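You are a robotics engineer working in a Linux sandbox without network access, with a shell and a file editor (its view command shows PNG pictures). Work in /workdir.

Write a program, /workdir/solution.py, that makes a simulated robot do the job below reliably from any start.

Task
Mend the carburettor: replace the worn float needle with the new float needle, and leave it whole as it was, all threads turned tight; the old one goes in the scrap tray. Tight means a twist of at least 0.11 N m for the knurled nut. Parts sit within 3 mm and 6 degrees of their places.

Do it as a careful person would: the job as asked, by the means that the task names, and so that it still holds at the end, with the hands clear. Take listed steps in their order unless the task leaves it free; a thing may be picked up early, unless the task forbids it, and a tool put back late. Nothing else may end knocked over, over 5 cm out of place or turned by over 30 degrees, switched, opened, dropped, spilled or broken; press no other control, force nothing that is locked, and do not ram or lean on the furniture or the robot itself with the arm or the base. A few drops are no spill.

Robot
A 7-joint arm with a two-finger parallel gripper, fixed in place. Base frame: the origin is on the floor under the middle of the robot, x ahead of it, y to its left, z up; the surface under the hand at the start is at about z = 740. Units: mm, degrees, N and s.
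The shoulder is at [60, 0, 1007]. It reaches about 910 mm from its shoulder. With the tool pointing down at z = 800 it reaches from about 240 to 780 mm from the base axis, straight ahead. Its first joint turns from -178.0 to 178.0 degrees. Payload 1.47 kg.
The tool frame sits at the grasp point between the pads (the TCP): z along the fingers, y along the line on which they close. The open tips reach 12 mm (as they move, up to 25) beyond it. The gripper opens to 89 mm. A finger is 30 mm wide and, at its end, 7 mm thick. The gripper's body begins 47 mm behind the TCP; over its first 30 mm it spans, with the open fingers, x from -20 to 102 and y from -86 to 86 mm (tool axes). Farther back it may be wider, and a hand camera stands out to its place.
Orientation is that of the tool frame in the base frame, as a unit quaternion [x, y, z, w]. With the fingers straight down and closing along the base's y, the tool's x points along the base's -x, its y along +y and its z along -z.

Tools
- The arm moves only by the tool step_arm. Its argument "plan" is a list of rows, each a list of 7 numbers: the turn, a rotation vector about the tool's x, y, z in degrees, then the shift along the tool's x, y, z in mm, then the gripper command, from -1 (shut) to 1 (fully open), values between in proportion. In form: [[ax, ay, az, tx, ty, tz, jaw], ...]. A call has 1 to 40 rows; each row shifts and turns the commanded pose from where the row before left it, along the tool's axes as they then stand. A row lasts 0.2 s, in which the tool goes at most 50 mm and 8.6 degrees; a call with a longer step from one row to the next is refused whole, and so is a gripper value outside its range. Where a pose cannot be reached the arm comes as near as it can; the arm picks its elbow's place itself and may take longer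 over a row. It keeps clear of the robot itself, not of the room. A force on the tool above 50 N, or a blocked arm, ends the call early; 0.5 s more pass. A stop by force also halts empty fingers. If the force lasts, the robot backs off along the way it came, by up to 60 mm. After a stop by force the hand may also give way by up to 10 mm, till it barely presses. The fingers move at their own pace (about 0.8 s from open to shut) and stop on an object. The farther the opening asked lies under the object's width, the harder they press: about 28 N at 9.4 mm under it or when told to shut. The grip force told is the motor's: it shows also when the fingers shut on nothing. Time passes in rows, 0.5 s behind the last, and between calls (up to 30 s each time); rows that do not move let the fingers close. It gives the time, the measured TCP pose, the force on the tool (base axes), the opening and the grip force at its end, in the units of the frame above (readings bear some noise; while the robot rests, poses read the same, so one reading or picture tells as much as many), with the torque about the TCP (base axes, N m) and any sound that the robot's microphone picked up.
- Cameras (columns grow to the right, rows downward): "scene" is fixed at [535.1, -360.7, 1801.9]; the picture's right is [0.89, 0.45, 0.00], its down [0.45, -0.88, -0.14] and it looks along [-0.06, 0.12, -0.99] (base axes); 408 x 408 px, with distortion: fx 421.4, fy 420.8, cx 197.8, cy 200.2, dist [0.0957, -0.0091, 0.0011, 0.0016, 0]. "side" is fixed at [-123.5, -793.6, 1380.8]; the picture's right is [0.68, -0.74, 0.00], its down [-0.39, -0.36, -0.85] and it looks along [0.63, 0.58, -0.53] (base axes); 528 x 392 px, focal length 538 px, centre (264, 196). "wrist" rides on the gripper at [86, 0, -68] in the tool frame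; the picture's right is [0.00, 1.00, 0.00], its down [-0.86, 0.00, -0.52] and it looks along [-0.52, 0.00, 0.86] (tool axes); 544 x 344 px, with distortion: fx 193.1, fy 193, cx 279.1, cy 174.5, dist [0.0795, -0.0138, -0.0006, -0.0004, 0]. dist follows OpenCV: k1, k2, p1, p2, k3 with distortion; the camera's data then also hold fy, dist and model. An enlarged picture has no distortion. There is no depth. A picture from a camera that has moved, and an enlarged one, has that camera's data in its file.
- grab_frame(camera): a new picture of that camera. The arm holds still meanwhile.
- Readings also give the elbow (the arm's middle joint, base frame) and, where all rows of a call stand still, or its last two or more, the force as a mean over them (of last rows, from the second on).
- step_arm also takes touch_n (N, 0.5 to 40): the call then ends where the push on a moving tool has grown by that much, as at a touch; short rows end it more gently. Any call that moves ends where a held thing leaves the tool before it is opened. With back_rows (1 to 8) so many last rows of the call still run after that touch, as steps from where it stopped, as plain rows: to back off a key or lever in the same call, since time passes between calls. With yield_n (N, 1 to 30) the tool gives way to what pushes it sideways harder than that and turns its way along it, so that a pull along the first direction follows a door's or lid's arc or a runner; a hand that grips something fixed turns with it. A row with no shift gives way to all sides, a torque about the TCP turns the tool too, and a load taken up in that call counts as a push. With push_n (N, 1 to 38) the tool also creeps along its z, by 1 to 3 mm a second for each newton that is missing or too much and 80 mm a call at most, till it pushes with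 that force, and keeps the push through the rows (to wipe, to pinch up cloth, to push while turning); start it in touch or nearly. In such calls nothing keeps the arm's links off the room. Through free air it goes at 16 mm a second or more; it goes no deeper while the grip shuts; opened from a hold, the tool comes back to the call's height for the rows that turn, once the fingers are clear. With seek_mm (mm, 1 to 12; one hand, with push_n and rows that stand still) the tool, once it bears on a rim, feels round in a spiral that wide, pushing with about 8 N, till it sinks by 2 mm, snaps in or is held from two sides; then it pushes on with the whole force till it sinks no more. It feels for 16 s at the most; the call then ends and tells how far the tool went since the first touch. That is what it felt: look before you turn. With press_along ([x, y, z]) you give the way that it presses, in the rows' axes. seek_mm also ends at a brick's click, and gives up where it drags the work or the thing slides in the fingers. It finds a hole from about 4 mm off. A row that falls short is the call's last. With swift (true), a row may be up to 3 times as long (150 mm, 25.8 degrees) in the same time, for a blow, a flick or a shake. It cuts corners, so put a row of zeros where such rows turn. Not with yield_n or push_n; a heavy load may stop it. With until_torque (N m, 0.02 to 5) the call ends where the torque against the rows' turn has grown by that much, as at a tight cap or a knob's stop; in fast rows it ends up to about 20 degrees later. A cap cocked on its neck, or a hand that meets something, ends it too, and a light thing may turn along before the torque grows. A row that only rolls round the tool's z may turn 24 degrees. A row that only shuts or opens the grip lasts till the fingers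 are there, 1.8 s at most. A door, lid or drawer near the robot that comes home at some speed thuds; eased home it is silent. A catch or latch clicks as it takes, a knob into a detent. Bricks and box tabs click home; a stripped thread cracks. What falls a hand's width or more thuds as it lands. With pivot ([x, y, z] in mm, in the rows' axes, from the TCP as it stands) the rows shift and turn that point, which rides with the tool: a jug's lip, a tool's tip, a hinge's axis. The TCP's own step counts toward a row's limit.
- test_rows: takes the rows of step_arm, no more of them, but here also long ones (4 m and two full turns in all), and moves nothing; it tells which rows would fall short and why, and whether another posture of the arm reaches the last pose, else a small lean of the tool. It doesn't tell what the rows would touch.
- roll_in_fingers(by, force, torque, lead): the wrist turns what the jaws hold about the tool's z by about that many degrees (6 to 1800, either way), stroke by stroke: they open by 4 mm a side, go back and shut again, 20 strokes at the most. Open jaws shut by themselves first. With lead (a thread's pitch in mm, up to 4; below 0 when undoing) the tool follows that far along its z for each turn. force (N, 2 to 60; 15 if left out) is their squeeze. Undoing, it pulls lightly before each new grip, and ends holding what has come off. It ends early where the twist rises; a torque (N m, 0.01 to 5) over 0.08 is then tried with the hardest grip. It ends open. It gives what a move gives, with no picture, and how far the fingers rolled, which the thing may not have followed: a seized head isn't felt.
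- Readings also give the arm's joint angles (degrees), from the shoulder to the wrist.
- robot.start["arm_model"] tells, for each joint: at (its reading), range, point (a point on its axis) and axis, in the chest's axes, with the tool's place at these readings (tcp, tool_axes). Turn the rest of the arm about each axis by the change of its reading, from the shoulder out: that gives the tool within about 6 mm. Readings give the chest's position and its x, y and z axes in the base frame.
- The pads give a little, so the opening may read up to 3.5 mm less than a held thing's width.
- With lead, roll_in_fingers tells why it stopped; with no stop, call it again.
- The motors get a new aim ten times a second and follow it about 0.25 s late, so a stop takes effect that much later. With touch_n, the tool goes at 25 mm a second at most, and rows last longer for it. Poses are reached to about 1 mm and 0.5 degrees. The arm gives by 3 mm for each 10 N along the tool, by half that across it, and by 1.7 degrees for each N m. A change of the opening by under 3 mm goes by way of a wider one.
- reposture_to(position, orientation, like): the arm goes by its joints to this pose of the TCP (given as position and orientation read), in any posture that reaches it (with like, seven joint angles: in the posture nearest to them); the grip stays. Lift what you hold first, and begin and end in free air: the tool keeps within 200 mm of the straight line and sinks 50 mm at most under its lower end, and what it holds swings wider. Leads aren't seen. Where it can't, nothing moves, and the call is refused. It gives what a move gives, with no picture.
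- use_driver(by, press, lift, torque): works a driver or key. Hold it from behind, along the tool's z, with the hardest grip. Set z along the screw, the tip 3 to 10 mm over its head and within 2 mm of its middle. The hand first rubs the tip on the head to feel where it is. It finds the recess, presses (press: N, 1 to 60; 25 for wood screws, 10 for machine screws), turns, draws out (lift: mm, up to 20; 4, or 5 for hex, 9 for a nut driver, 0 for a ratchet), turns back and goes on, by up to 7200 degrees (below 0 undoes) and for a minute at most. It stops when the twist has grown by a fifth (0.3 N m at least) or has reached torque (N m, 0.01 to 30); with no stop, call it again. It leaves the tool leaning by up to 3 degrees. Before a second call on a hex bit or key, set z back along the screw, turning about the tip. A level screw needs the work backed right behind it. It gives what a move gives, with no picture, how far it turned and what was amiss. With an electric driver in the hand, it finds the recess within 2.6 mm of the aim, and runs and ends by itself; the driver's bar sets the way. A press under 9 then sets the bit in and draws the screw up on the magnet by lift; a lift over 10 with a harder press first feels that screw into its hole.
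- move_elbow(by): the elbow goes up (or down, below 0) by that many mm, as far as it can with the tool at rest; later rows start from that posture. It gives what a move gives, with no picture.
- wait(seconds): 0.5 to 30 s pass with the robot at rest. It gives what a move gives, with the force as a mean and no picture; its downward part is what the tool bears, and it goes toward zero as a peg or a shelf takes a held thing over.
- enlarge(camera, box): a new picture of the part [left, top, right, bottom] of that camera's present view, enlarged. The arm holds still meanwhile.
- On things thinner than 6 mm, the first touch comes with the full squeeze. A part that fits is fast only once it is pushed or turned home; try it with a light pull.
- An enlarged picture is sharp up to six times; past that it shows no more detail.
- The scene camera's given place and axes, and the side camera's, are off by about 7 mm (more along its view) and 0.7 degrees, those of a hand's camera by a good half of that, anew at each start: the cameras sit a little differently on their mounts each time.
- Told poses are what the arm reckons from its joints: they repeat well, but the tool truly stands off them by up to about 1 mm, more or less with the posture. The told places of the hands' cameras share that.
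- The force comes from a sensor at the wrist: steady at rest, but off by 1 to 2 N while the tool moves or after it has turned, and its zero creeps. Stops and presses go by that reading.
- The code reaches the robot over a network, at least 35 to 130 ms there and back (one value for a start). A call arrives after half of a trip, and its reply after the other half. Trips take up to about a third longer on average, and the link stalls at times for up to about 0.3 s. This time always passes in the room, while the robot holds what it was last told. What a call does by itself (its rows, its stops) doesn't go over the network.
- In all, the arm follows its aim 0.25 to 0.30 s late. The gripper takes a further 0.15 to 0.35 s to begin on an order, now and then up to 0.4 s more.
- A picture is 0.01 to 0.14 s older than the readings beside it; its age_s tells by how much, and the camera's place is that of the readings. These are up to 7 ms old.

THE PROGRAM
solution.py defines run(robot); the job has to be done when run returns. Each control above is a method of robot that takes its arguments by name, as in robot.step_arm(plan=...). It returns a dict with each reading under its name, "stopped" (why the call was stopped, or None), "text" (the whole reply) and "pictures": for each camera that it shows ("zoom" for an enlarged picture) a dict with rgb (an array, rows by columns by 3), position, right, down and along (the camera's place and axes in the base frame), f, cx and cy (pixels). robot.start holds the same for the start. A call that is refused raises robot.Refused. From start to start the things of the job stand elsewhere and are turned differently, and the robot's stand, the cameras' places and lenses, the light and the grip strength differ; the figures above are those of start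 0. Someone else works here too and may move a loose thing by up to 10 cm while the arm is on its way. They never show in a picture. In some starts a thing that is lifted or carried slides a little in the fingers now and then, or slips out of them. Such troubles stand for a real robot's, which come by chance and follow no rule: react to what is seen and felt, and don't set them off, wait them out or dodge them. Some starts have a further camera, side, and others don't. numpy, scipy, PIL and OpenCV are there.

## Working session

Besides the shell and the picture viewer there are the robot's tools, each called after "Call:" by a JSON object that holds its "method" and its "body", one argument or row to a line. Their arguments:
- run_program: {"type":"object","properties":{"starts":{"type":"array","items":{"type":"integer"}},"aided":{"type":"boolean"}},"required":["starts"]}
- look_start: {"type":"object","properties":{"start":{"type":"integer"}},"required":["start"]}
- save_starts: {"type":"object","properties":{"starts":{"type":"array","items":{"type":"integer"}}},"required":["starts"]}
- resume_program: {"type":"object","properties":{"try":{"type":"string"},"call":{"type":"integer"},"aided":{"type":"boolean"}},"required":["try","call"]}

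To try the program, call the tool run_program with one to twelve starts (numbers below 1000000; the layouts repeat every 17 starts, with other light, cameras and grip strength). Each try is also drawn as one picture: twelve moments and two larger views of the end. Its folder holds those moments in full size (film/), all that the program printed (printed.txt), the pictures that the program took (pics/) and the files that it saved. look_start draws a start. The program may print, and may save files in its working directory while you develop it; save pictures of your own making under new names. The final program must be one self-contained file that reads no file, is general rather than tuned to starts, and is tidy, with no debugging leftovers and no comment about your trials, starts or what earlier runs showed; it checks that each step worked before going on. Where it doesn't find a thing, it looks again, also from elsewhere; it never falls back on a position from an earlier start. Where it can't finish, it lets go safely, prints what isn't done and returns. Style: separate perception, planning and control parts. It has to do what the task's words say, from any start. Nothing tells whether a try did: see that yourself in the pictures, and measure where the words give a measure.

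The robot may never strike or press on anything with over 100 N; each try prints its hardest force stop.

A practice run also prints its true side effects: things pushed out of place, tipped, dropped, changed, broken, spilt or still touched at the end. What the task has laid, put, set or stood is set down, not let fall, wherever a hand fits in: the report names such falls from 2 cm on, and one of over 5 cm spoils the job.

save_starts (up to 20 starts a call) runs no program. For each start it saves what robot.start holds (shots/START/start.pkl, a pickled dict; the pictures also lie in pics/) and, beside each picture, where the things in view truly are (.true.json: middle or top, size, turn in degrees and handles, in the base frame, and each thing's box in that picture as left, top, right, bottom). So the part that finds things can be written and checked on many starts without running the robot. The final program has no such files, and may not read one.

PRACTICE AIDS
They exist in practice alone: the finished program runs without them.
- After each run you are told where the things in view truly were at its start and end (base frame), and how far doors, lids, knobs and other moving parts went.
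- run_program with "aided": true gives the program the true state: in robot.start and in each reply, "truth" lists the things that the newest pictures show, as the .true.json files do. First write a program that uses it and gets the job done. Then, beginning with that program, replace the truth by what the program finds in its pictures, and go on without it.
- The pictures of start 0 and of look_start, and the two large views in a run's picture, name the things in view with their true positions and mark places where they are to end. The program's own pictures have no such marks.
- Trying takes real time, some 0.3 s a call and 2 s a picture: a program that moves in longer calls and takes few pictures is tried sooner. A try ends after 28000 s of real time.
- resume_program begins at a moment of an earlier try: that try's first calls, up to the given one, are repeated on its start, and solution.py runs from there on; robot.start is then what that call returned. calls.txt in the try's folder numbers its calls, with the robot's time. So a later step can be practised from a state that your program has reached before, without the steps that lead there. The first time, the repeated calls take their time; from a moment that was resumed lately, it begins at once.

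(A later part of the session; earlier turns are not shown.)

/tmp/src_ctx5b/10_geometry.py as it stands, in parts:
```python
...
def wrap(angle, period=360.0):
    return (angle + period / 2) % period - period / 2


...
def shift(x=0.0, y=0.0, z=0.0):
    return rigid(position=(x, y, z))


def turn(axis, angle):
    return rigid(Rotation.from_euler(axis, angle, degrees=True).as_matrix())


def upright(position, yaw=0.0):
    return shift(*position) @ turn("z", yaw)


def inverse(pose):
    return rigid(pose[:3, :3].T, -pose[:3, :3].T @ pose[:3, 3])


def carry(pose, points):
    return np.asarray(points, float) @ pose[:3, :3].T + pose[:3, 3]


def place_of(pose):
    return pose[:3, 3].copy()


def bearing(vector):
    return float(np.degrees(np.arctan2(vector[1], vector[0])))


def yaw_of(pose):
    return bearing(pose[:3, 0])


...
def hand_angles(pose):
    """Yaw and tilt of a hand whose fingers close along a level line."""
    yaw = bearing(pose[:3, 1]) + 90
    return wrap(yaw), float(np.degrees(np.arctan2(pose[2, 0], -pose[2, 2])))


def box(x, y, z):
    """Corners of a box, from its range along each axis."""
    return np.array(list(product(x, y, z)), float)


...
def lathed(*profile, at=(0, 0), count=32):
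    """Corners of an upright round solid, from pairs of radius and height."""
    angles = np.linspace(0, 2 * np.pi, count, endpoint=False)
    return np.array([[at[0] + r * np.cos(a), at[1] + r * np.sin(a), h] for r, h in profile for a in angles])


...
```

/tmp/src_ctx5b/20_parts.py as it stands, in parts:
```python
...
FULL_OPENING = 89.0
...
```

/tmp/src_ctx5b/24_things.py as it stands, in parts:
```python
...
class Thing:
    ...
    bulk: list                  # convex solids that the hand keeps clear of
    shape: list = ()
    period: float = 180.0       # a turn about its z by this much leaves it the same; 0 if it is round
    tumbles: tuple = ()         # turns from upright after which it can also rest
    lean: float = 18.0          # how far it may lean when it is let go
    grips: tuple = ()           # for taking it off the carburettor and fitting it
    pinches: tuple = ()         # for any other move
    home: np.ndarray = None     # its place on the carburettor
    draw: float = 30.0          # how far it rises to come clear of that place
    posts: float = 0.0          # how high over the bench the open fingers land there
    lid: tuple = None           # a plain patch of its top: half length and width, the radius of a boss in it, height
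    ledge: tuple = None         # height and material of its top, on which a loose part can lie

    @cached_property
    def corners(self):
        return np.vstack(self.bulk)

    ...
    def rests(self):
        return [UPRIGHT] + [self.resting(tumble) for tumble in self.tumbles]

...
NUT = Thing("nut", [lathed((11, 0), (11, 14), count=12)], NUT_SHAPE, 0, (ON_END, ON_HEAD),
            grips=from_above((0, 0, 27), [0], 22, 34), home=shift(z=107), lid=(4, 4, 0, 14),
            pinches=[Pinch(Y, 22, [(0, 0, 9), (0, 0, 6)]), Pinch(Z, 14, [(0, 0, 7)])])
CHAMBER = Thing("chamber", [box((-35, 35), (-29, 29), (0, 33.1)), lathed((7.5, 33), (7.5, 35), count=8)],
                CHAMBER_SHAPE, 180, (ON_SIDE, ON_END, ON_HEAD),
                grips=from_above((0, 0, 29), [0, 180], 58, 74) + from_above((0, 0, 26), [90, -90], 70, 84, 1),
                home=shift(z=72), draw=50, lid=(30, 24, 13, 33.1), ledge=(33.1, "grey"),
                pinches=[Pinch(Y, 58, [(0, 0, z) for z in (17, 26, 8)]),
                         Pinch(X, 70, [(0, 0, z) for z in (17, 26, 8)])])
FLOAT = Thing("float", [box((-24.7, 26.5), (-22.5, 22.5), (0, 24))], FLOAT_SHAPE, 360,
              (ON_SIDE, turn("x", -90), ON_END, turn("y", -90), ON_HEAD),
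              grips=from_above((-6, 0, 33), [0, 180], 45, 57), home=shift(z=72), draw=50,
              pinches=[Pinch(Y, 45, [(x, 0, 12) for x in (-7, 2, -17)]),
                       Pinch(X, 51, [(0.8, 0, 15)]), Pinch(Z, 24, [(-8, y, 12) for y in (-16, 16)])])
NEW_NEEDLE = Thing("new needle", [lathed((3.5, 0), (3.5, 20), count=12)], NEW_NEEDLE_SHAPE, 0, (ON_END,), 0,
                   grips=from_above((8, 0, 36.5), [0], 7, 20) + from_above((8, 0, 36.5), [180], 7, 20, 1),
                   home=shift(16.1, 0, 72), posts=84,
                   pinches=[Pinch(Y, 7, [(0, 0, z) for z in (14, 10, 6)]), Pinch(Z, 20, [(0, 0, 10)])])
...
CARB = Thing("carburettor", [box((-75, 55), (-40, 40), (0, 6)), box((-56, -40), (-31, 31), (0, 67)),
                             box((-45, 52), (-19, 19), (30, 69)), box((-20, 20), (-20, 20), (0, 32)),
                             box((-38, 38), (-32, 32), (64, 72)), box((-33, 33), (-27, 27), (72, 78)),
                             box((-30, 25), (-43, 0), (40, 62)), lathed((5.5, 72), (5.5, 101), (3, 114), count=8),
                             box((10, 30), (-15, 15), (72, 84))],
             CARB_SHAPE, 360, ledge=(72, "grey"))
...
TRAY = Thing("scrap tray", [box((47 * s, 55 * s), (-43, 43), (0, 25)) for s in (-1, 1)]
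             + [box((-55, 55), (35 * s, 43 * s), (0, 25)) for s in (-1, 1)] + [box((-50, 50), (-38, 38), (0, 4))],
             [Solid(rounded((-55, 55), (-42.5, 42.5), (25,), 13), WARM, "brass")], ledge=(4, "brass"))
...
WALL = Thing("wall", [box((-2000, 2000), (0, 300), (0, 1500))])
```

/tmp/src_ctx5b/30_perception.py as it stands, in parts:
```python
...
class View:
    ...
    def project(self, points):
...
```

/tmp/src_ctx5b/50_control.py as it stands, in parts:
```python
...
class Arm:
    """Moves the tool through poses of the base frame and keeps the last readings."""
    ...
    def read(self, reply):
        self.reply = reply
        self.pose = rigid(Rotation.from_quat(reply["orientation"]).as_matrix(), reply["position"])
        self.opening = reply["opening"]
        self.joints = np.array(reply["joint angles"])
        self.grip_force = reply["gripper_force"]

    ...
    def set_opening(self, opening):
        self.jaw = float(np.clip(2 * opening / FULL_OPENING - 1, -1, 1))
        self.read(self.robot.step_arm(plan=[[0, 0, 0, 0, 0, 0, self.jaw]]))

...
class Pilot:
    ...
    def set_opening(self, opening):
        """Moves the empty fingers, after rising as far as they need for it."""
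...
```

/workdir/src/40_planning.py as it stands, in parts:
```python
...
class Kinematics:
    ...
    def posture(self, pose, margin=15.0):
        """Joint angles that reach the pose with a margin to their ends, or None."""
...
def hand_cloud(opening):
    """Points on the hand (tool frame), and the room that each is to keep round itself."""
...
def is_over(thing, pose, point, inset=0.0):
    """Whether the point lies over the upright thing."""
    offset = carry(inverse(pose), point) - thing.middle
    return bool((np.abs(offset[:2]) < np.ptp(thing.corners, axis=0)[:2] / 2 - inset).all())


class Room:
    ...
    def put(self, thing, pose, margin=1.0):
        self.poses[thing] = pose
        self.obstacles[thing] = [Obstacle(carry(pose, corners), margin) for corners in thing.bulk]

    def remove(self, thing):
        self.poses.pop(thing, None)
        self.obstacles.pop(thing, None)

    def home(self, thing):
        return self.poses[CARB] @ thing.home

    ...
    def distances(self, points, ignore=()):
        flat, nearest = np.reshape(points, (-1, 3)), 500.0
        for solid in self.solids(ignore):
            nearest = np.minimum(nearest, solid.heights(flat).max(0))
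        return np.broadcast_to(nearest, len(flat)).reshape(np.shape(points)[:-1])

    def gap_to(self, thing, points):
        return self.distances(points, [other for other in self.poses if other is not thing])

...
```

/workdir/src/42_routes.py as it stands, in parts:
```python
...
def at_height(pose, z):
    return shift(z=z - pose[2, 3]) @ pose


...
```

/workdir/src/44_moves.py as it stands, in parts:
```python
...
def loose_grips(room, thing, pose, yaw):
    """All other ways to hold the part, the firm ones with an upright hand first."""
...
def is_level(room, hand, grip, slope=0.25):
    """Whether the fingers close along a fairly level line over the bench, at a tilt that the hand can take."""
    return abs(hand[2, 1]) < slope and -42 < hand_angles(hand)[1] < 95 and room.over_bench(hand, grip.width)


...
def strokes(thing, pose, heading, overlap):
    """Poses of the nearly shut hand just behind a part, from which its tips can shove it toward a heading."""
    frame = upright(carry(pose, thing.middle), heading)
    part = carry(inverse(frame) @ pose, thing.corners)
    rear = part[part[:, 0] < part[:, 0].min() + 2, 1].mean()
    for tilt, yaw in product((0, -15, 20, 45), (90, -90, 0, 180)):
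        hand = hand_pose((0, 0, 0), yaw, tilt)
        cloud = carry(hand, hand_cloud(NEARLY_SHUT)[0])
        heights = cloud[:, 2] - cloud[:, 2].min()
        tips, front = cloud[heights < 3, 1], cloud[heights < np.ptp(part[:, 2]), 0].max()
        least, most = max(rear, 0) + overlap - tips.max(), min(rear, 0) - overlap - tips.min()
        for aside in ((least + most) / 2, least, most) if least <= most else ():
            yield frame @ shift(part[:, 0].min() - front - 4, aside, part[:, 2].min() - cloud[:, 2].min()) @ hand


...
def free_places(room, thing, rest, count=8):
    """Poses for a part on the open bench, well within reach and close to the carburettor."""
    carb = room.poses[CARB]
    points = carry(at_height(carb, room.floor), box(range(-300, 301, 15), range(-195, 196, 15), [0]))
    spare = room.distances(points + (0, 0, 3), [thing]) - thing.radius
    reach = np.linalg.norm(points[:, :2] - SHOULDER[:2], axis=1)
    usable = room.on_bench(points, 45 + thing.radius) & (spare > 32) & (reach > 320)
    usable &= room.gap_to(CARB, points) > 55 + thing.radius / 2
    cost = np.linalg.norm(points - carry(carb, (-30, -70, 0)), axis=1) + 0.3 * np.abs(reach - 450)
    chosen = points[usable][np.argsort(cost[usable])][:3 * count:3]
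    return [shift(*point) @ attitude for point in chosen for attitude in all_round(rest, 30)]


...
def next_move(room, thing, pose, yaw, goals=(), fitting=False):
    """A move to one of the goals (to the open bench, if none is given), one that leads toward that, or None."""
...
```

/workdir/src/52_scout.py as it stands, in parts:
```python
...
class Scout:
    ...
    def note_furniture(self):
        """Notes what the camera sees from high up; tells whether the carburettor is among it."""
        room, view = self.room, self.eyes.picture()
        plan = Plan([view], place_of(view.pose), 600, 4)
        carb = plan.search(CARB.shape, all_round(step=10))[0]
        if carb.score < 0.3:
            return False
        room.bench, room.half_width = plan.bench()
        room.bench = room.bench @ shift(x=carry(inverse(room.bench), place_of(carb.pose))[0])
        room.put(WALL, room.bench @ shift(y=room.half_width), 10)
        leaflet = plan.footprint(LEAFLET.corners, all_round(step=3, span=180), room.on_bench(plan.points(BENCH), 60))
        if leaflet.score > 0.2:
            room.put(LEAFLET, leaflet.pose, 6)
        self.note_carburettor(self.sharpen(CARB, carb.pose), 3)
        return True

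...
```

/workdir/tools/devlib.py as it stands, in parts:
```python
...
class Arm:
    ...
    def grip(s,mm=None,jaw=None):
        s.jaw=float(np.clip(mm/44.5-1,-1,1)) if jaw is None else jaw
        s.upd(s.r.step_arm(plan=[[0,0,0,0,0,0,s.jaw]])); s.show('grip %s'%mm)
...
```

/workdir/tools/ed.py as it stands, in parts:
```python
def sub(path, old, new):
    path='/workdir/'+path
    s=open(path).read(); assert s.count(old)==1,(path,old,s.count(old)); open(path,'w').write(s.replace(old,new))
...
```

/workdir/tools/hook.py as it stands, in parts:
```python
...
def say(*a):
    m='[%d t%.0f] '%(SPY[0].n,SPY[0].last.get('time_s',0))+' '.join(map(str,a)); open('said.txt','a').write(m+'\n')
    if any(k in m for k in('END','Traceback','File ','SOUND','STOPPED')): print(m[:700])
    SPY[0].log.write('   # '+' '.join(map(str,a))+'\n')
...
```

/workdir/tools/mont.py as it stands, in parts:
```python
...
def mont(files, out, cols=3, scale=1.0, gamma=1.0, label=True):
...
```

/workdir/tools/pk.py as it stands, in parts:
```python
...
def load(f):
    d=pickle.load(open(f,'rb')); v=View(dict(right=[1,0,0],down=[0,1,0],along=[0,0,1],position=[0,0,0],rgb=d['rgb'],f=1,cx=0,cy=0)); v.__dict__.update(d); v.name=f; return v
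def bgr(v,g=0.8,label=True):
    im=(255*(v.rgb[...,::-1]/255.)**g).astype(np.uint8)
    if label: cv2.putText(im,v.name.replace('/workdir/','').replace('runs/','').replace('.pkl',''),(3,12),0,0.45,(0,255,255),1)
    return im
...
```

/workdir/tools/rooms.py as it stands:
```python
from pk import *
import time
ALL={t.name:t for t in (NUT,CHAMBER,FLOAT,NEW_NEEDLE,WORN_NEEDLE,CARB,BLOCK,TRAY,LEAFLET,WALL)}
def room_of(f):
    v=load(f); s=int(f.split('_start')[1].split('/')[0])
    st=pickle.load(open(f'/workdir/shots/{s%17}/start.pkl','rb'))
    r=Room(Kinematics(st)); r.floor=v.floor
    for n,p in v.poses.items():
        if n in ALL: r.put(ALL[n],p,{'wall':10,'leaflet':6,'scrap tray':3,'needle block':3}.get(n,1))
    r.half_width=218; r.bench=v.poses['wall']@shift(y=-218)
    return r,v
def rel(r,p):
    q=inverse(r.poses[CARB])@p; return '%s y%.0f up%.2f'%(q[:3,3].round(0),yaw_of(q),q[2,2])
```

View /tmp/a.png

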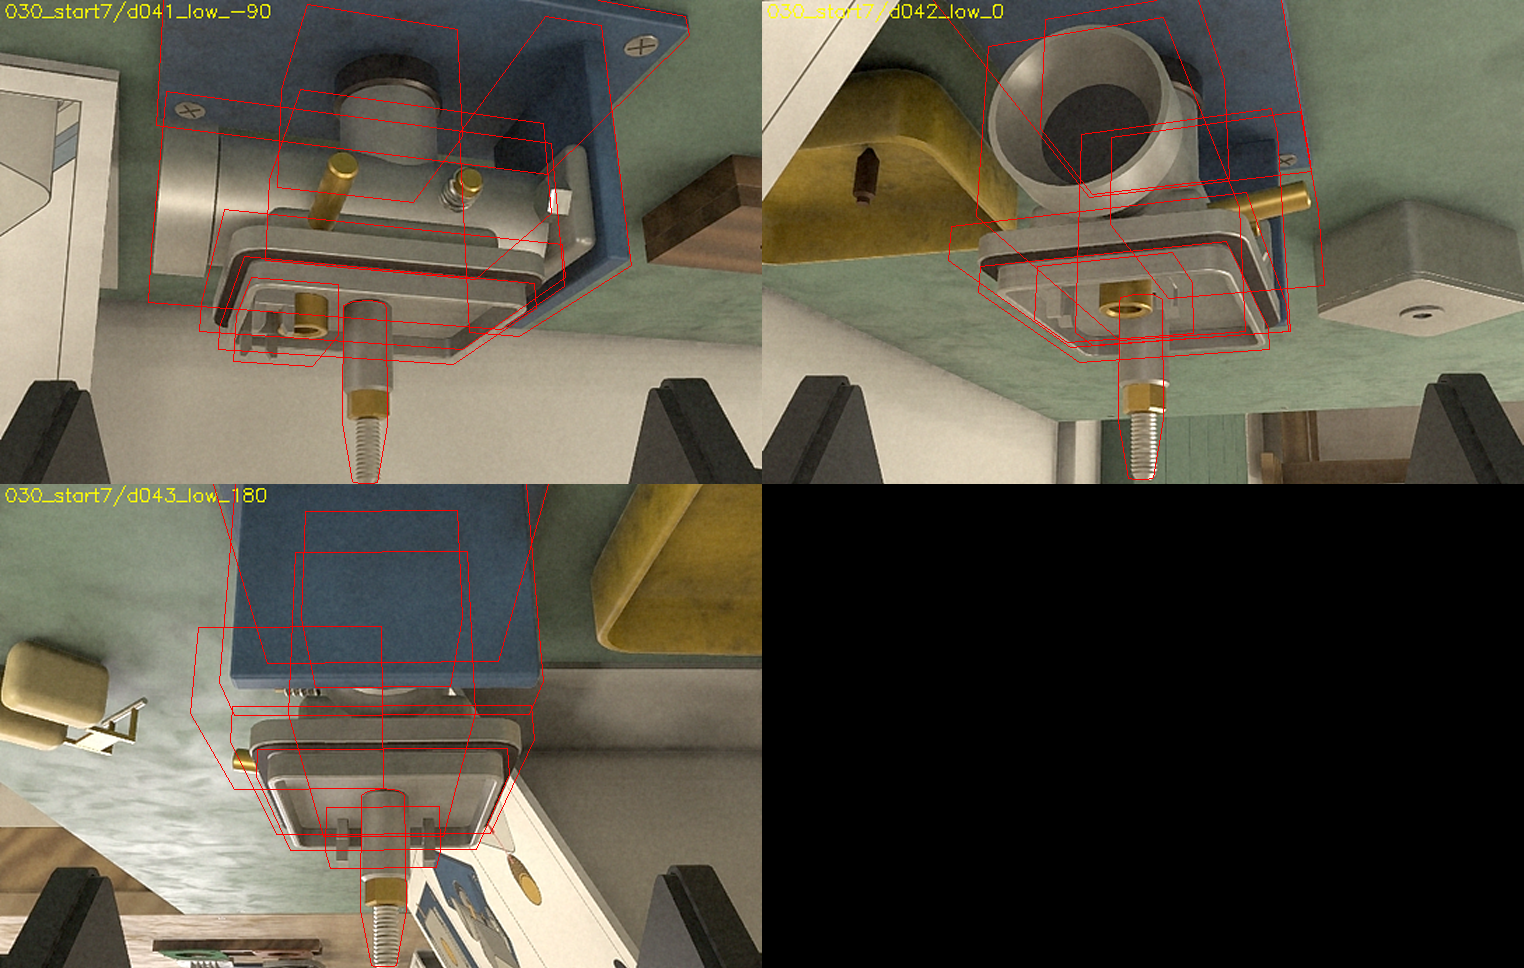

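```bash
cd /workdir && cat > /tmp/t8.py <<'EOF'
import sys; sys.path.insert(0,'/workdir/tools')
from rooms import *
from scipy.optimize import least_squares
V=[load(f) for f in sorted(glob.glob('/workdir/runs/030_start7/*low*.pkl'))]; C=V[0].poses['carburettor']
def P(v,x):
    px=v.project(carry(C,np.atleast_2d(x))); px=px[0] if isinstance(px,tuple) else px
    return (np.ravel(px)+.5)*1.4
def tri(obs):
    r=least_squares(lambda x:np.concatenate([P(V[i],x)-p for i,p in obs]),[0,-30,50]); return r.x.round(1),r.fun.round(1)
print('inlet',tri([(0,(343,165)),(1,(545,196)),(2,(234,277))]))
print('screw',tri([(0,(469,180)),(2,(272,207))]))
print('seat top',tri([(0,(305,331)),(1,(364,310))]))
print('post',tri([(1,(291,318)),(2,(427,338))]))
print('lip corner',tri([(0,(238,287)),(1,(466,274))]))
ims=[]
B=[box((6.5,14),(-43,0),(54,62)),box((-27,-17),(-33,0),(44,54)),box((-14,14),(-14,14),(0,32)),box((-32.5,32.5),(-26.5,26.5),(78,78.01)),box((-30.5,30.5),(-24.5,24.5),(72,72.01)),lathed((6,72),(6,81),at=(16.1,0)),box((21,30),(10,14),(72,84)),box((21,30),(-14,-10),(72,84))]
V+= [load(f) for f in sorted(glob.glob('/workdir/runs/030_start7/*inspect_worn*.pkl'))[:1]]
for v in V:
    k=1.4
    im=cv2.resize(bgr(v),None,fx=k,fy=k,interpolation=cv2.INTER_CUBIC)
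    for b in B:
        px=v.project(carry(C,b)); px=px[0] if isinstance(px,tuple) else px
        h=cv2.convexHull(np.rint((px+.5)*k).astype(np.int32)); cv2.polylines(im,[h],True,(0,0,255),1)
    ims.append(im)
mont(ims,'/tmp/a.png',2,1)
EOF
python3 /tmp/t8.py
```

```text
inlet (array([ 15.7, -42.3,  56.3]), array([-1. ,  0.7, -1.5,  0.6, -2.8, -1.6]))
screw (array([-17.2, -27.6,  49.4]), array([-3.1,  4.5, -3.2, -4.7]))
seat top (array([14.9, -0.7, 79.2]), array([-0.2, -1.3, -0.2,  1.2]))
post (array([13.9, 14.8, 77.5]), array([ 9.5, -7.2, 11.1,  8.3]))
lip corner (array([ 33.8, -27.2,  79.1]), array([ 0.2,  0.8,  0.2, -0.8]))
```

View /tmp/a.png

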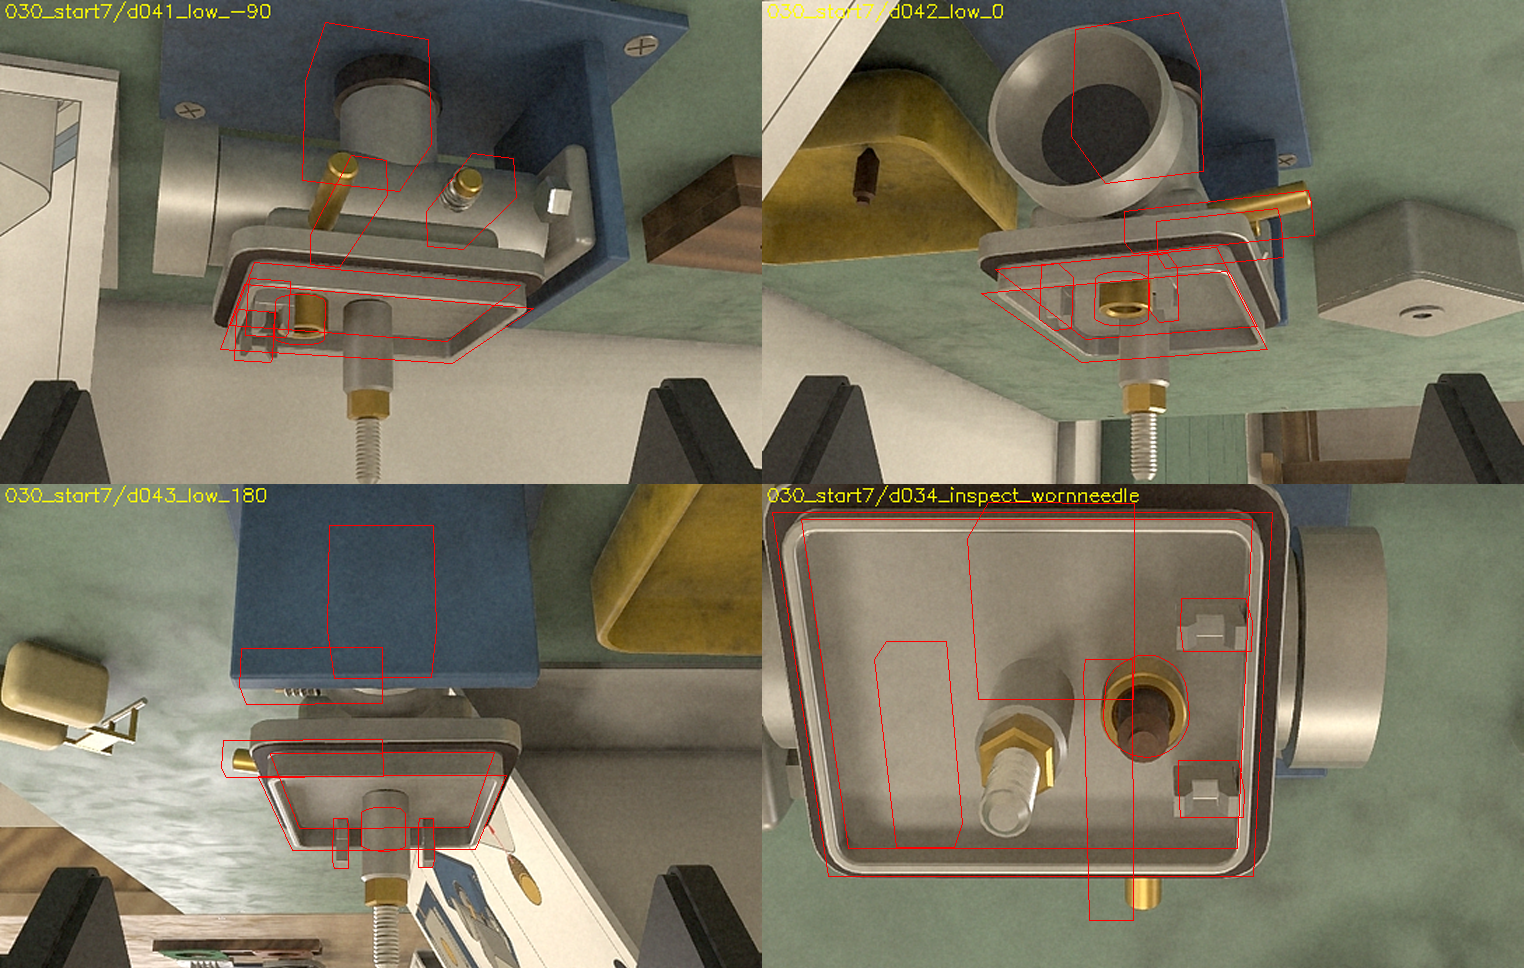

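```bash
cd /workdir && cat > tools/mc.py <<'EOF'
import sys; sys.path.insert(0,'/workdir/tools')
from rooms import *
# mc.py what seed count : can the planner move a part that fell in an awkward place?
what,seed,count=sys.argv[1],int(sys.argv[2]),int(sys.argv[3]); rng=np.random.default_rng(seed); ok=0; bad=[]; kinds={}; T=[]
for n in range(count):
    s=rng.choice([114,117,118,119,121,122,123,124,125,126])
    tag='check_hold_newneedle' if what.startswith('needle') else 'inspect_nut'
    r,v=room_of(sorted(glob.glob(f'/workdir/runs/029_start{s}/*{tag}.pkl'))[-1]); C=r.poses[CARB]
    t=NEW_NEEDLE if what.startswith('needle') else NUT; r.remove(t)
    if t is NUT: r.remove(FLOAT); r.put(CHAMBER,r.home(CHAMBER))
    while True:
        rest=t.rests[rng.choice([1,1,0] if t is NEW_NEEDLE else [0,1,1,2])]
        wall=carry(inverse(C),place_of(r.poses[WALL]))[1]
        xy=(rng.uniform(-200,120),wall-rng.uniform(0,35)) if 'wall' in what else (rng.uniform(-105,85),rng.uniform(-70,70))
        p=at_height(C,r.floor)@upright((*xy,0),rng.uniform(0,360))@rest; c=carry(p,t.corners)
        others=[WALL] 
        if r.distances(c+(0,0,1),[WALL]).min()>-0.8 and carry(inverse(C),c)[:,1].max()<wall and ('wall' in what or r.gap_to(CARB,c).min()<15) and not is_over(CARB,C,carry(p,t.middle),3): break
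    r.put(t,p); t0=time.process_time()
    m=next_move(r,t,p,0,free_places(r,t,rest) if t is NEW_NEEDLE else ())
    T.append(time.process_time()-t0); kinds[type(m).__name__]=kinds.get(type(m).__name__,0)+1
    if not m: bad.append('%d %s'%(s,rel(r,shift(*carry(p,t.middle)-place_of(p))@p)))
print(what,kinds,'cpu mean %.1f max %.1f'%(np.mean(T),max(T))); print(' | '.join(bad))
EOF
(python3 tools/mc.py needle 1 50; python3 tools/mc.py needlewall 1 20) > /tmp/m1.txt 2>&1 & (python3 tools/mc.py nut 1 40;  python3 tools/mc.py nutwall 1 30) > /tmp/m2.txt 2>&1; wait; cat /tmp/m1.txt /tmp/m2.txt
```

```text
needle {'Move': 44, 'NoneType': 6} cpu mean 1.5 max 24.6
122 [-52. -48.   3.] y-11 up0.00 | 124 [57. 51.  3.] y-44 up0.00 | 124 [71. 17.  3.] y42 up0.00 | 123 [52. 44.  3.] y-27 up0.00 | 119 [-50.  65.   4.] y95 up0.00 | 126 [48. 54. 10.] y-34 up1.00
needlewall {'NoneType': 19, 'Move': 1} cpu mean 11.2 max 34.5
121 [-65. 207.   4.] y147 up0.00 | 119 [-191.  213.    4.] y-166 up0.00 | 122 [ 52. 225.   9.] y163 up1.00 | 119 [-71. 232.  11.] y94 up1.00 | 117 [-110.  223.    4.] y-7 up0.00 | 124 [ 32. 216.  10.] y100 up1.00 | 126 [110. 218.  10.] y42 up1.00 | 117 [ 49. 218.   4.] y-30 up0.00 | 123 [-31. 218.   3.] y22 up0.00 | 114 [ 73. 214.   3.] y94 up0.00 | 123 [-37. 216.   3.] y-89 up0.00 | 125 [ 62. 216.   4.] y-77 up0.00 | 117 [ 57. 233.  11.] y29 up1.00 | 117 [ 76. 209.   4.] y170 up0.00 | 125 [-198.  217.    4.] y-101 up0.00 | 114 [ 86. 220.   3.] y-148 up0.00 | 125 [ 16. 208.   4.] y-62 up0.00 | 121 [ 11. 227.  10.] y-83 up1.00 | 125 [-80. 229.   4.] y-111 up0.00
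nut {'Move': 33, 'NoneType': 6, 'Shove': 1} cpu mean 4.8 max 21.5
122 [-52. -48.  10.] y-11 up0.00 | 121 [59. 53.  7.] y170 up1.00 | 121 [-14. -52.  11.] y80 up0.00 | 119 [  3. -48.  12.] y-17 up0.00 | 118 [76. 42.  8.] y-118 up1.00 | 122 [78. 20. 10.] y100 up0.00
nutwall {'NoneType': 27, 'Move': 3} cpu mean 11.4 max 24.2
121 [-65. 207.   7.] y147 up1.00 | 119 [-191.  213.   12.] y-166 up0.00 | 122 [-157.  221.   10.] y73 up0.00 | 122 [108. 210.   6.] y-165 up1.00 | 118 [ -0. 212.  12.] y-139 up0.00 | 117 [-187.  221.    8.] y-15 up-1.00 | 126 [  5. 206.  11.] y-147 up0.00 | 114 [ 69. 217.   7.] y4 up-1.00 | 118 [-153.  210.    8.] y66 up-1.00 | 124 [-139.  207.    7.] y-111 up-1.00 | 124 [ 74. 205.  11.] y-44 up0.00 | 121 [  5. 208.   7.] y-13 up1.00 | 125 [-46. 208.   7.] y152 up1.00 | 122 [-192.  212.   10.] y-29 up0.00 | 124 [-147.  222.    7.] y-66 up-1.00 | 125 [-143.  226.    7.] y2 up1.00 | 123 [-78. 208.  11.] y-125 up0.00 | 117 [ 78. 218.  12.] y-68 up0.00 | 118 [ 44. 214.   8.] y46 up1.00 | 117 [-65. 217.  12.] y164 up0.00 | 118 [ 69. 213.  12.] y131 up0.00 | 118 [111. 212.  12.] y-75 up0.00 | 124 [ -9. 203.   7.] y68 up-1.00 | 119 [-175.  222.   12.] y77 up0.00 | 118 [-38. 211.   8.] y106 up1.00 | 125 [-106.  210.   11.] y45 up0.00 | 121 [-140.  222.    7.] y-97 up-1.00
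```

```bash
cd /workdir && python3 - <<'EOF'
import sys; sys.path.insert(0,'/workdir/tools')
from rooms import *
out=[]
for run in sorted(glob.glob('/workdir/runs/02[469]_start*')):
    v=load(sorted(glob.glob(run+'/d*.pkl'))[-1]); q=inverse(v.poses['carburettor'])@v.poses['wall']
    out.append('L%d:%.1f/%.1f'%(int(run.split('start')[1])%17,q[1,3],yaw_of(q)))
print(' '.join(sorted(out)))
EOF
grep -n "def bench" -A28 src/31_plan.py
```

```text
L0:239.6/-0.5 L10:238.6/-0.2 L11:238.6/-0.4 L12:234.9/-0.2 L12:238.0/0.3 L13:235.0/-0.5 L13:239.4/-0.5 L14:240.1/0.1 L14:240.7/0.1 L15:236.1/-0.2 L15:239.9/0.1 L16:234.1/-0.7 L16:238.8/-0.5 L1:237.5/-0.3 L1:241.3/-0.4 L2:235.8/-0.3 L2:236.9/-0.5 L3:235.2/-0.4 L3:238.7/-0.0 L4:233.8/-0.6 L4:235.8/-0.4 L5:235.1/-0.3 L5:236.6/-0.4 L6:238.9/-0.2 L6:239.7/0.3 L7:235.6/-0.2 L7:238.3/0.1 L8:237.8/0.0 L9:237.9/0.4 L9:239.6/0.1
80:    def bench(self):
81-        """The bench as a strip: a pose on its middle line with y toward the wall, and its half width."""
82-        green = (self.layer("bench", BENCH) > 0.7).astype(np.uint8)
83-        cells = self.points(BENCH)[cv2.morphologyEx(green, cv2.MORPH_OPEN, np.ones((5, 5), np.uint8)) > 0]
84-        if not len(cells):
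85-            raise Trouble("the bench is not to be seen")
86-        middle = cells.mean(0)
87-        frames = [upright(middle, bearing(middle) + yaw) for yaw in np.arange(-180.0, 0.0)]
88-        spans = [np.percentile((cells - middle) @ frame[:3, 1], (0.2, 99.8)) for frame in frames]
89-        frame, span = min(zip(frames, spans), key=lambda pair: np.ptp(pair[1]))
90-        return frame @ shift(y=span.mean()), np.ptp(span) / 2
91-
92-    def footprint(self, corners, attitudes, allowed):
93-        """Where a big thing stands of which only the near edges show: free bench ends at its outline."""
94-        half = int(np.linalg.norm(corners[:, :2], axis=1).max() / self.cell) + 5
95-        brush, free, maps = np.ones((7, 7), np.uint8), self.layer("bench", BENCH), []
96-        for attitude in attitudes:
97-            inside = self.stencil([carry(attitude, corners)], half)
98-            maps.append(self.mean_under(cv2.dilate(inside, brush) - inside, free) - self.mean_under(inside, free)
99-                        - self.mean_under(inside - cv2.erode(inside, brush), free))
100-        maps = np.array(maps) * allowed
101-        index, *cell = np.unravel_index(maps.argmax(), maps.shape)
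102-        return Match(shift(*self.grid[tuple(cell)], BENCH) @ attitudes[index], float(maps.max()))
103-
104-
105-def all_round(rest=np.eye(4), step=15, span=360):
106-    return [turn("z", yaw) @ rest for yaw in np.arange(0, span, step)]
107-
108-
```

```bash
cd /workdir && cp -r src /tmp/src_ctx6 && cat > /tmp/e1.py <<'EOF'
import sys; sys.path.insert(0,'/workdir/tools')
from ed import *
sub('src/24_things.py','''box((-45, 52), (-19, 19), (30, 69)), box((-20, 20), (-20, 20), (0, 32)),''','''box((-45, 52), (-19, 19), (30, 69)), box((-13, 13), (-13, 13), (0, 32)),''')
sub('src/24_things.py','''box((-30, 25), (-43, 0), (40, 62)), lathed((5.5, 72), (5.5, 101), (3, 114), count=8),
                             box((10, 30), (-15, 15), (72, 84))],''','''box((11, 21), (-43, 0), (51, 62)), box((-23, -13), (-31, 0), (44, 54)),
                             lathed((5.5, 72), (5.5, 101), (3, 114), count=8), box((10, 30), (-15, 15), (72, 84))],''')
sub('src/52_scout.py','shift(y=room.half_width), 10)','shift(y=room.half_width), 4)')
sub('tools/rooms.py',"'wall':10","'wall':4")
sub('src/44_moves.py','product((0, -15, 20, 45), (90, -90, 0, 180))','product((0, -7, 7, -15, 20, 45), (90, -90, 0, 180))')
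EOF
python3 /tmp/e1.py
(python3 tools/mc.py needle 1 50; python3 tools/mc.py needlewall 1 12) > /tmp/m1.txt 2>&1 & (python3 tools/mc.py nut 1 40;  python3 tools/mc.py nutwall 1 14) > /tmp/m2.txt 2>&1; wait; cat /tmp/m1.txt /tmp/m2.txt
```

```text
needle {'Move': 44, 'NoneType': 5, 'Shove': 1} cpu mean 1.5 max 26.1
122 [-52. -48.   3.] y-11 up0.00 | 124 [57. 51.  3.] y-44 up0.00 | 123 [52. 44.  3.] y-27 up0.00 | 119 [-50.  65.   4.] y95 up0.00 | 126 [48. 54. 10.] y-34 up1.00
needlewall {'NoneType': 11, 'Move': 1} cpu mean 11.8 max 34.6
121 [-65. 207.   4.] y147 up0.00 | 119 [-191.  213.    4.] y-166 up0.00 | 122 [ 52. 225.   9.] y163 up1.00 | 119 [-71. 232.  11.] y94 up1.00 | 117 [-110.  223.    4.] y-7 up0.00 | 126 [110. 218.  10.] y42 up1.00 | 117 [ 49. 218.   4.] y-30 up0.00 | 123 [-31. 218.   3.] y22 up0.00 | 114 [ 73. 214.   3.] y94 up0.00 | 123 [-37. 216.   3.] y-89 up0.00 | 125 [ 62. 216.   4.] y-77 up0.00
nut {'Move': 33, 'NoneType': 6, 'Shove': 1} cpu mean 5.7 max 21.4
122 [-52. -48.  10.] y-11 up0.00 | 121 [59. 53.  7.] y170 up1.00 | 121 [-14. -52.  11.] y80 up0.00 | 119 [  3. -48.  12.] y-17 up0.00 | 118 [76. 42.  8.] y-118 up1.00 | 122 [78. 20. 10.] y100 up0.00
nutwall {'Move': 7, 'NoneType': 7} cpu mean 7.2 max 21.0
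119 [-191.  213.   12.] y-166 up0.00 | 122 [-157.  221.   10.] y73 up0.00 | 122 [108. 210.   6.] y-165 up1.00 | 118 [ -0. 212.  12.] y-139 up0.00 | 117 [-187.  221.    8.] y-15 up-1.00 | 126 [  5. 206.  11.] y-147 up0.00 | 114 [ 69. 217.   7.] y4 up-1.00
```

```bash
cd /workdir && cat > /tmp/t9.py <<'EOF'
import sys; sys.path.insert(0,'/workdir/tools')
from rooms import *
def case(s,t,xy,yaw,k):
    tag='check_hold_newneedle' if t is NEW_NEEDLE else 'inspect_nut'
    r,v=room_of(sorted(glob.glob(f'/workdir/runs/029_start{s}/*{tag}.pkl'))[-1]); C=r.poses[CARB]; r.remove(t)
    if t is NUT: r.remove(FLOAT); r.put(CHAMBER,r.home(CHAMBER))
    p=at_height(C,r.floor)@upright((*xy,0),0)@t.rests[k]; p=at_height(C,r.floor)@upright((*xy,0),yaw-yaw_of(inverse(C)@p))@t.rests[k]; r.put(t,p)
    print('==',s,t.name,rel(r,p),'tray',rel(r,r.poses[TRAY]))
    best=[]
    def worst(h,o):
        cl,m=hand_cloud(round(o)); pts=carry(h,cl); d=r.distances(pts,[t])-m; i=d.argmin(); return round(d[i],1),cl[i].round().tolist(),carry(inverse(C),pts[i]).round().tolist()
    for src,g in loose_grips(r,t,p,0):
        h=src@g.frame
        if is_level(r,h,g,0.5) and r.kinematics.posture(h) is not None: best.append((min(worst(h@shift(z=-b),o) for b,o in ((0,g.gap),(0,g.width),(15,g.gap),(30,g.gap))),np.round(hand_angles(inverse(C)@h)).tolist(),g.gap))
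    best.sort(reverse=True); print(' grips',best[:1])
    corners=carry(p,t.corners); spare=min(r.distances(corners,[t]).min(),1.0)-1.5; res=[]
    for turned in range(0,360,15):
        heading=bearing(p[:3,1])+turned; way=carry(turn('z',heading),(35,0,0)); slides=[shift(*a*way) for a in np.linspace(0,1,4)]
        if r.distances(np.array([carry(sl,corners) for sl in slides]),[t]).min()<spare: continue
        for st in strokes(t,p,heading,-0.5):
            if r.kinematics.posture(st) is not None: res.append((min(worst(q@st,4) for q in slides+[shift(z=15),shift(z=30)]),round(wrap(heading-yaw_of(C))),np.round(hand_angles(inverse(C)@st)).tolist()))
    res.sort(reverse=True); print(' shove',res[:2])
case(119,NUT,(3,-48),-17,1); case(121,NUT,(-14,-52),80,1); case(122,NUT,(-52,-48),-11,1); case(121,NUT,(59,53),0,0); case(122,NEW_NEEDLE,(-52,-48),-11,1); case(124,NEW_NEEDLE,(57,51),-44,1); case(123,NEW_NEEDLE,(52,44),-27,1)
EOF
python3 /tmp/t9.py | sed 's/np.float64//g; s/\.0\b//g'
```

```text
== 119 nut [ -4. -46.  12.] y-17 up0.00 tray [21. 97.  1.] y179 up1.00
 grips [(((-3), [-14, 14, 25], [10, -36, 2]), [163, 60], 28)]
 shove [(((-4.6), [-15, -21, -28], [19, -41, 56]), -167, [-77, -7]), (((-5.1), [-57, -6, -80], [5, -1, 105]), 178, [-92, 0])]
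== 121 nut [-15. -59.  11.] y80 up0.00 tray [200. -30.   0.] y180 up1.00
 grips [(((-10.7), [-5, -32, -27], [-48, -14, 39]), [-10, 55], 26)]
 shove [(((-4.9), [-57, -6, -80], [-3, -6, 105]), -175, [-85, 0]), (((-5.2), [10, 2, 13], [16, -32, 56]), -160, [110, 45])]
== 122 nut [-59. -47.  10.] y-11 up0.00 tray [-30. 105.  -1.] y107 up1.00
 grips [(((-5.9), [8, -28, 15], [-52, -20, 16]), [-11, 20], 28)]
 shove [(((1.6), [15, -21, -18], [-56, -36, 51]), -11, [-11, 45]), (((-2.4), [-13, -2, 25], [-44, -39, 3]), -176, [-86, -7])]
== 121 nut [59. 53.  0.] y0 up1.00 tray [200. -30.   0.] y180 up1.00
 grips [(((-7.1), [-23, 26, -76], [87, 79, 106]), [-180, 0], 34)]
 shove [(((-11), [-15, 21, -28], [44, 1, 52]), 90, [0, 0]), (((-14.1), [-15, 21, -28], [41, 1, 52]), 90, [0, 7])]
== 122 new needle [-62. -46.   3.] y-11 up0.00 tray [-30. 107.  -1.] y107 up1.00
 grips [(((-0.8), [30, 13, -50], [-36, -34, 74]), [79, 0], 32)]
 shove [(((0.1), [30, 0, -50], [-38, -37, 74]), -11, [79, 0]), (((-0.2), [16, 9, 23], [-20, -41, 5]), -176, [94, 7])]
== 124 new needle [50. 58.  3.] y-44 up0.00 tray [199. -33.  -0.] y180 up1.00
 grips [(((-5.3), [-8, -57, -40], [14, 14, 68]), [136, -20], 13)]
 shove [(((-2.9), [16, -2, 22], [47, 34, 2]), 106, [-164, 0]), (((-4.2), [15, -12, -18], [46, 18, 46]), -59, [-149, 7])]
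== 123 new needle [43. 49.  3.] y-27 up0.00 tray [200. -30.  -0.] y180 up1.00
 grips [(((-6.4), [-23, -13, -50], [28, 25, 75]), [63, -0], 32)]
 shove [(((-4.1), [-57, -17, -80], [0, -4, 112]), -12, [78, -7]), (((-4.6), [30, -13, -50], [29, 27, 74]), 123, [-147, 0])]
```

```bash
cd /workdir && cat > tools/drop.py <<'EOF'

# ---- dev experiment: the fingers open now and then during a carry, to practise the recovery
import random as _rnd
_R=[None]; _DROPS={}
_ODDS={'nut':0.6,'new needle':0.3,'worn needle':0.4,'chamber':0.3,'float':0.3}; _MOST={'nut':3,'new needle':2,'worn needle':1,'chamber':1,'float':1}
_fw=Arm.follow
def _follow(s,poses,stride=40.0,swing=8.0,**stops):
    h=JOB[0].handler
    if _R[0] is None: _R[0]=_rnd.Random(int(1e4*s.robot.start['chest axes'][0][1]+s.robot.start['pictures']['wrist']['rgb'].sum()))
    if not h.thing or _sys._getframe(2).f_code.co_name!='try_travel' or _DROPS.get(h.thing.name,0)>=_MOST[h.thing.name] or _R[0].random()>_ODDS[h.thing.name] or len(poses)<6 or abs(hand_angles(poses[-1])[1])>30:
        return _fw(s,poses,stride,swing,**stops)
    _DROPS[h.thing.name]=_DROPS.get(h.thing.name,0)+1
    k=_R[0].randrange(0,min(len(poses),36)-3); path=[s.aim,*poses[:k+4]]; wide=2*(h.grip.width+5)/FULL_OPENING-1
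    rows=[[*Rotation.from_matrix(st[:3,:3]).as_rotvec(degrees=True).tolist(),*st[:3,3].tolist(),s.jaw if i<k else wide] for i,st in enumerate(inverse(a)@b for a,b in zip(path,path[1:]))]
    s.read(s.robot.step_arm(plan=rows)); s.aim=s.pose; s.jaw=wide
    say('DROP %s from %s near %s'%(h.thing.name,rel(path[0])[:-12],rel(path[k+2])[:-12]))
    s.set_opening(max(h.grip.width-12,0))
    return 'dropped on purpose'
Arm.follow=_follow
EOF
cat > /tmp/e1.py <<'EOF'
import sys; sys.path.insert(0,'/workdir/tools')
from ed import *
sub('src/44_moves.py','''    cost = np.linalg.norm(points - carry(carb, (-30, -70, 0)), axis=1) + 0.3 * np.abs(reach - 450)
''','''    cost = np.linalg.norm(points - carry(carb, (*thing.berth, 0)), axis=1) + 0.3 * np.abs(reach - 450)
''')
sub('src/24_things.py','''    draw: float = 30.0 ''','''    berth: tuple = (-30, -70)   # about where it is best laid by; the nut can roll, so it stays far from the edge
    draw: float = 30.0 ''')
sub('src/24_things.py','''home=shift(z=107), lid=(4, 4, 0, 14),''','''home=shift(z=107), berth=(-140, -20), lid=(4, 4, 0, 14),''')
EOF
python3 /tmp/e1.py; tools/dev.sh tools/drop.py; cat tools/rep.py
```

```text
"""rep.py RUN [starts]: anomalies of each try"""
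import sys,glob,re
run=sys.argv[1]
ds=sorted(glob.glob(f'/workdir/runs/{run}_start*'),key=lambda d:int(d.split('start')[1]))
for d in ds:
    s=d.split('start')[1]
    if sys.argv[2:] and s not in sys.argv[2:]: continue
    try: L=open(d+'/said.txt').read().splitlines()
    except Exception: print(s,'no said'); continue
    out=[]; last=None
    for l in L:
        b=l.split('] ',1)[-1]; n=l[1:].split()[0] if l.startswith('[') else ''
        t=None
        if b.startswith('RAISE'): t=re.sub(r"RAISE in (\w+) \w+\('(.*)'\)",r'!\1:\2',b).replace('the arm stopped: stopped in','').replace('; the commanded pose is now the measured one','').replace('the ','')[:70]
        elif b.startswith(('askew','shove','SABO','try_travel','TUMBLE','SOUND','NEG')): t=b[:60]
        elif b.startswith('spot') and int(n)>25: t='spot'
        elif b.startswith(('recognise','confirm')):
            m=re.match(r'(\w+) ([a-z ]+) ([\d.]+)',b); e=re.search(r'err \[(.*?)\]',b)
            err=max(abs(float(x)) for x in e.group(1).split()[:2]) if e else 0
            if float(m.group(3))<0.48: t='%s%s'%(m.group(1)[0],m.group(3)[1:])
            elif err>2.2: t='%s %s %s ERR%.0f'%(m.group(1)[0],m.group(2),m.group(3),err)
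            elif ' up1.00' not in b and float(re.search(r'up(-?[\d.]+)',b).group(1))<0.98: t='%s %s'%(m.group(2),re.search(r'up-?[\d.]+',b).group(0))
        elif b.startswith('lower') and abs(float(b.split()[-1]))>2.3: t='short %s %s'%(b.split('[')[0][6:].strip(),b.split()[-1])
        elif b.startswith('tip_astray') and float(b.split()[1])>1.2: t=b[:15]
        elif b.startswith('END'): t=b
        elif 'Traceback' in b or 'Error' in b: t=b[:100]
        if t and t!=last: out.append((n+':' if t[0] in '!aSs' else '')+t)
        if t: last=t
    st=[l for l in open(d+'/printed.txt') if l.startswith(('Stopped','The hand is not'))]
    print('==',s,'L%d'%(int(s)%17),L[-1].split(']')[0][1:],'|',' | '.join(out)[:1100],' '.join(x[:90] for x in st))
```

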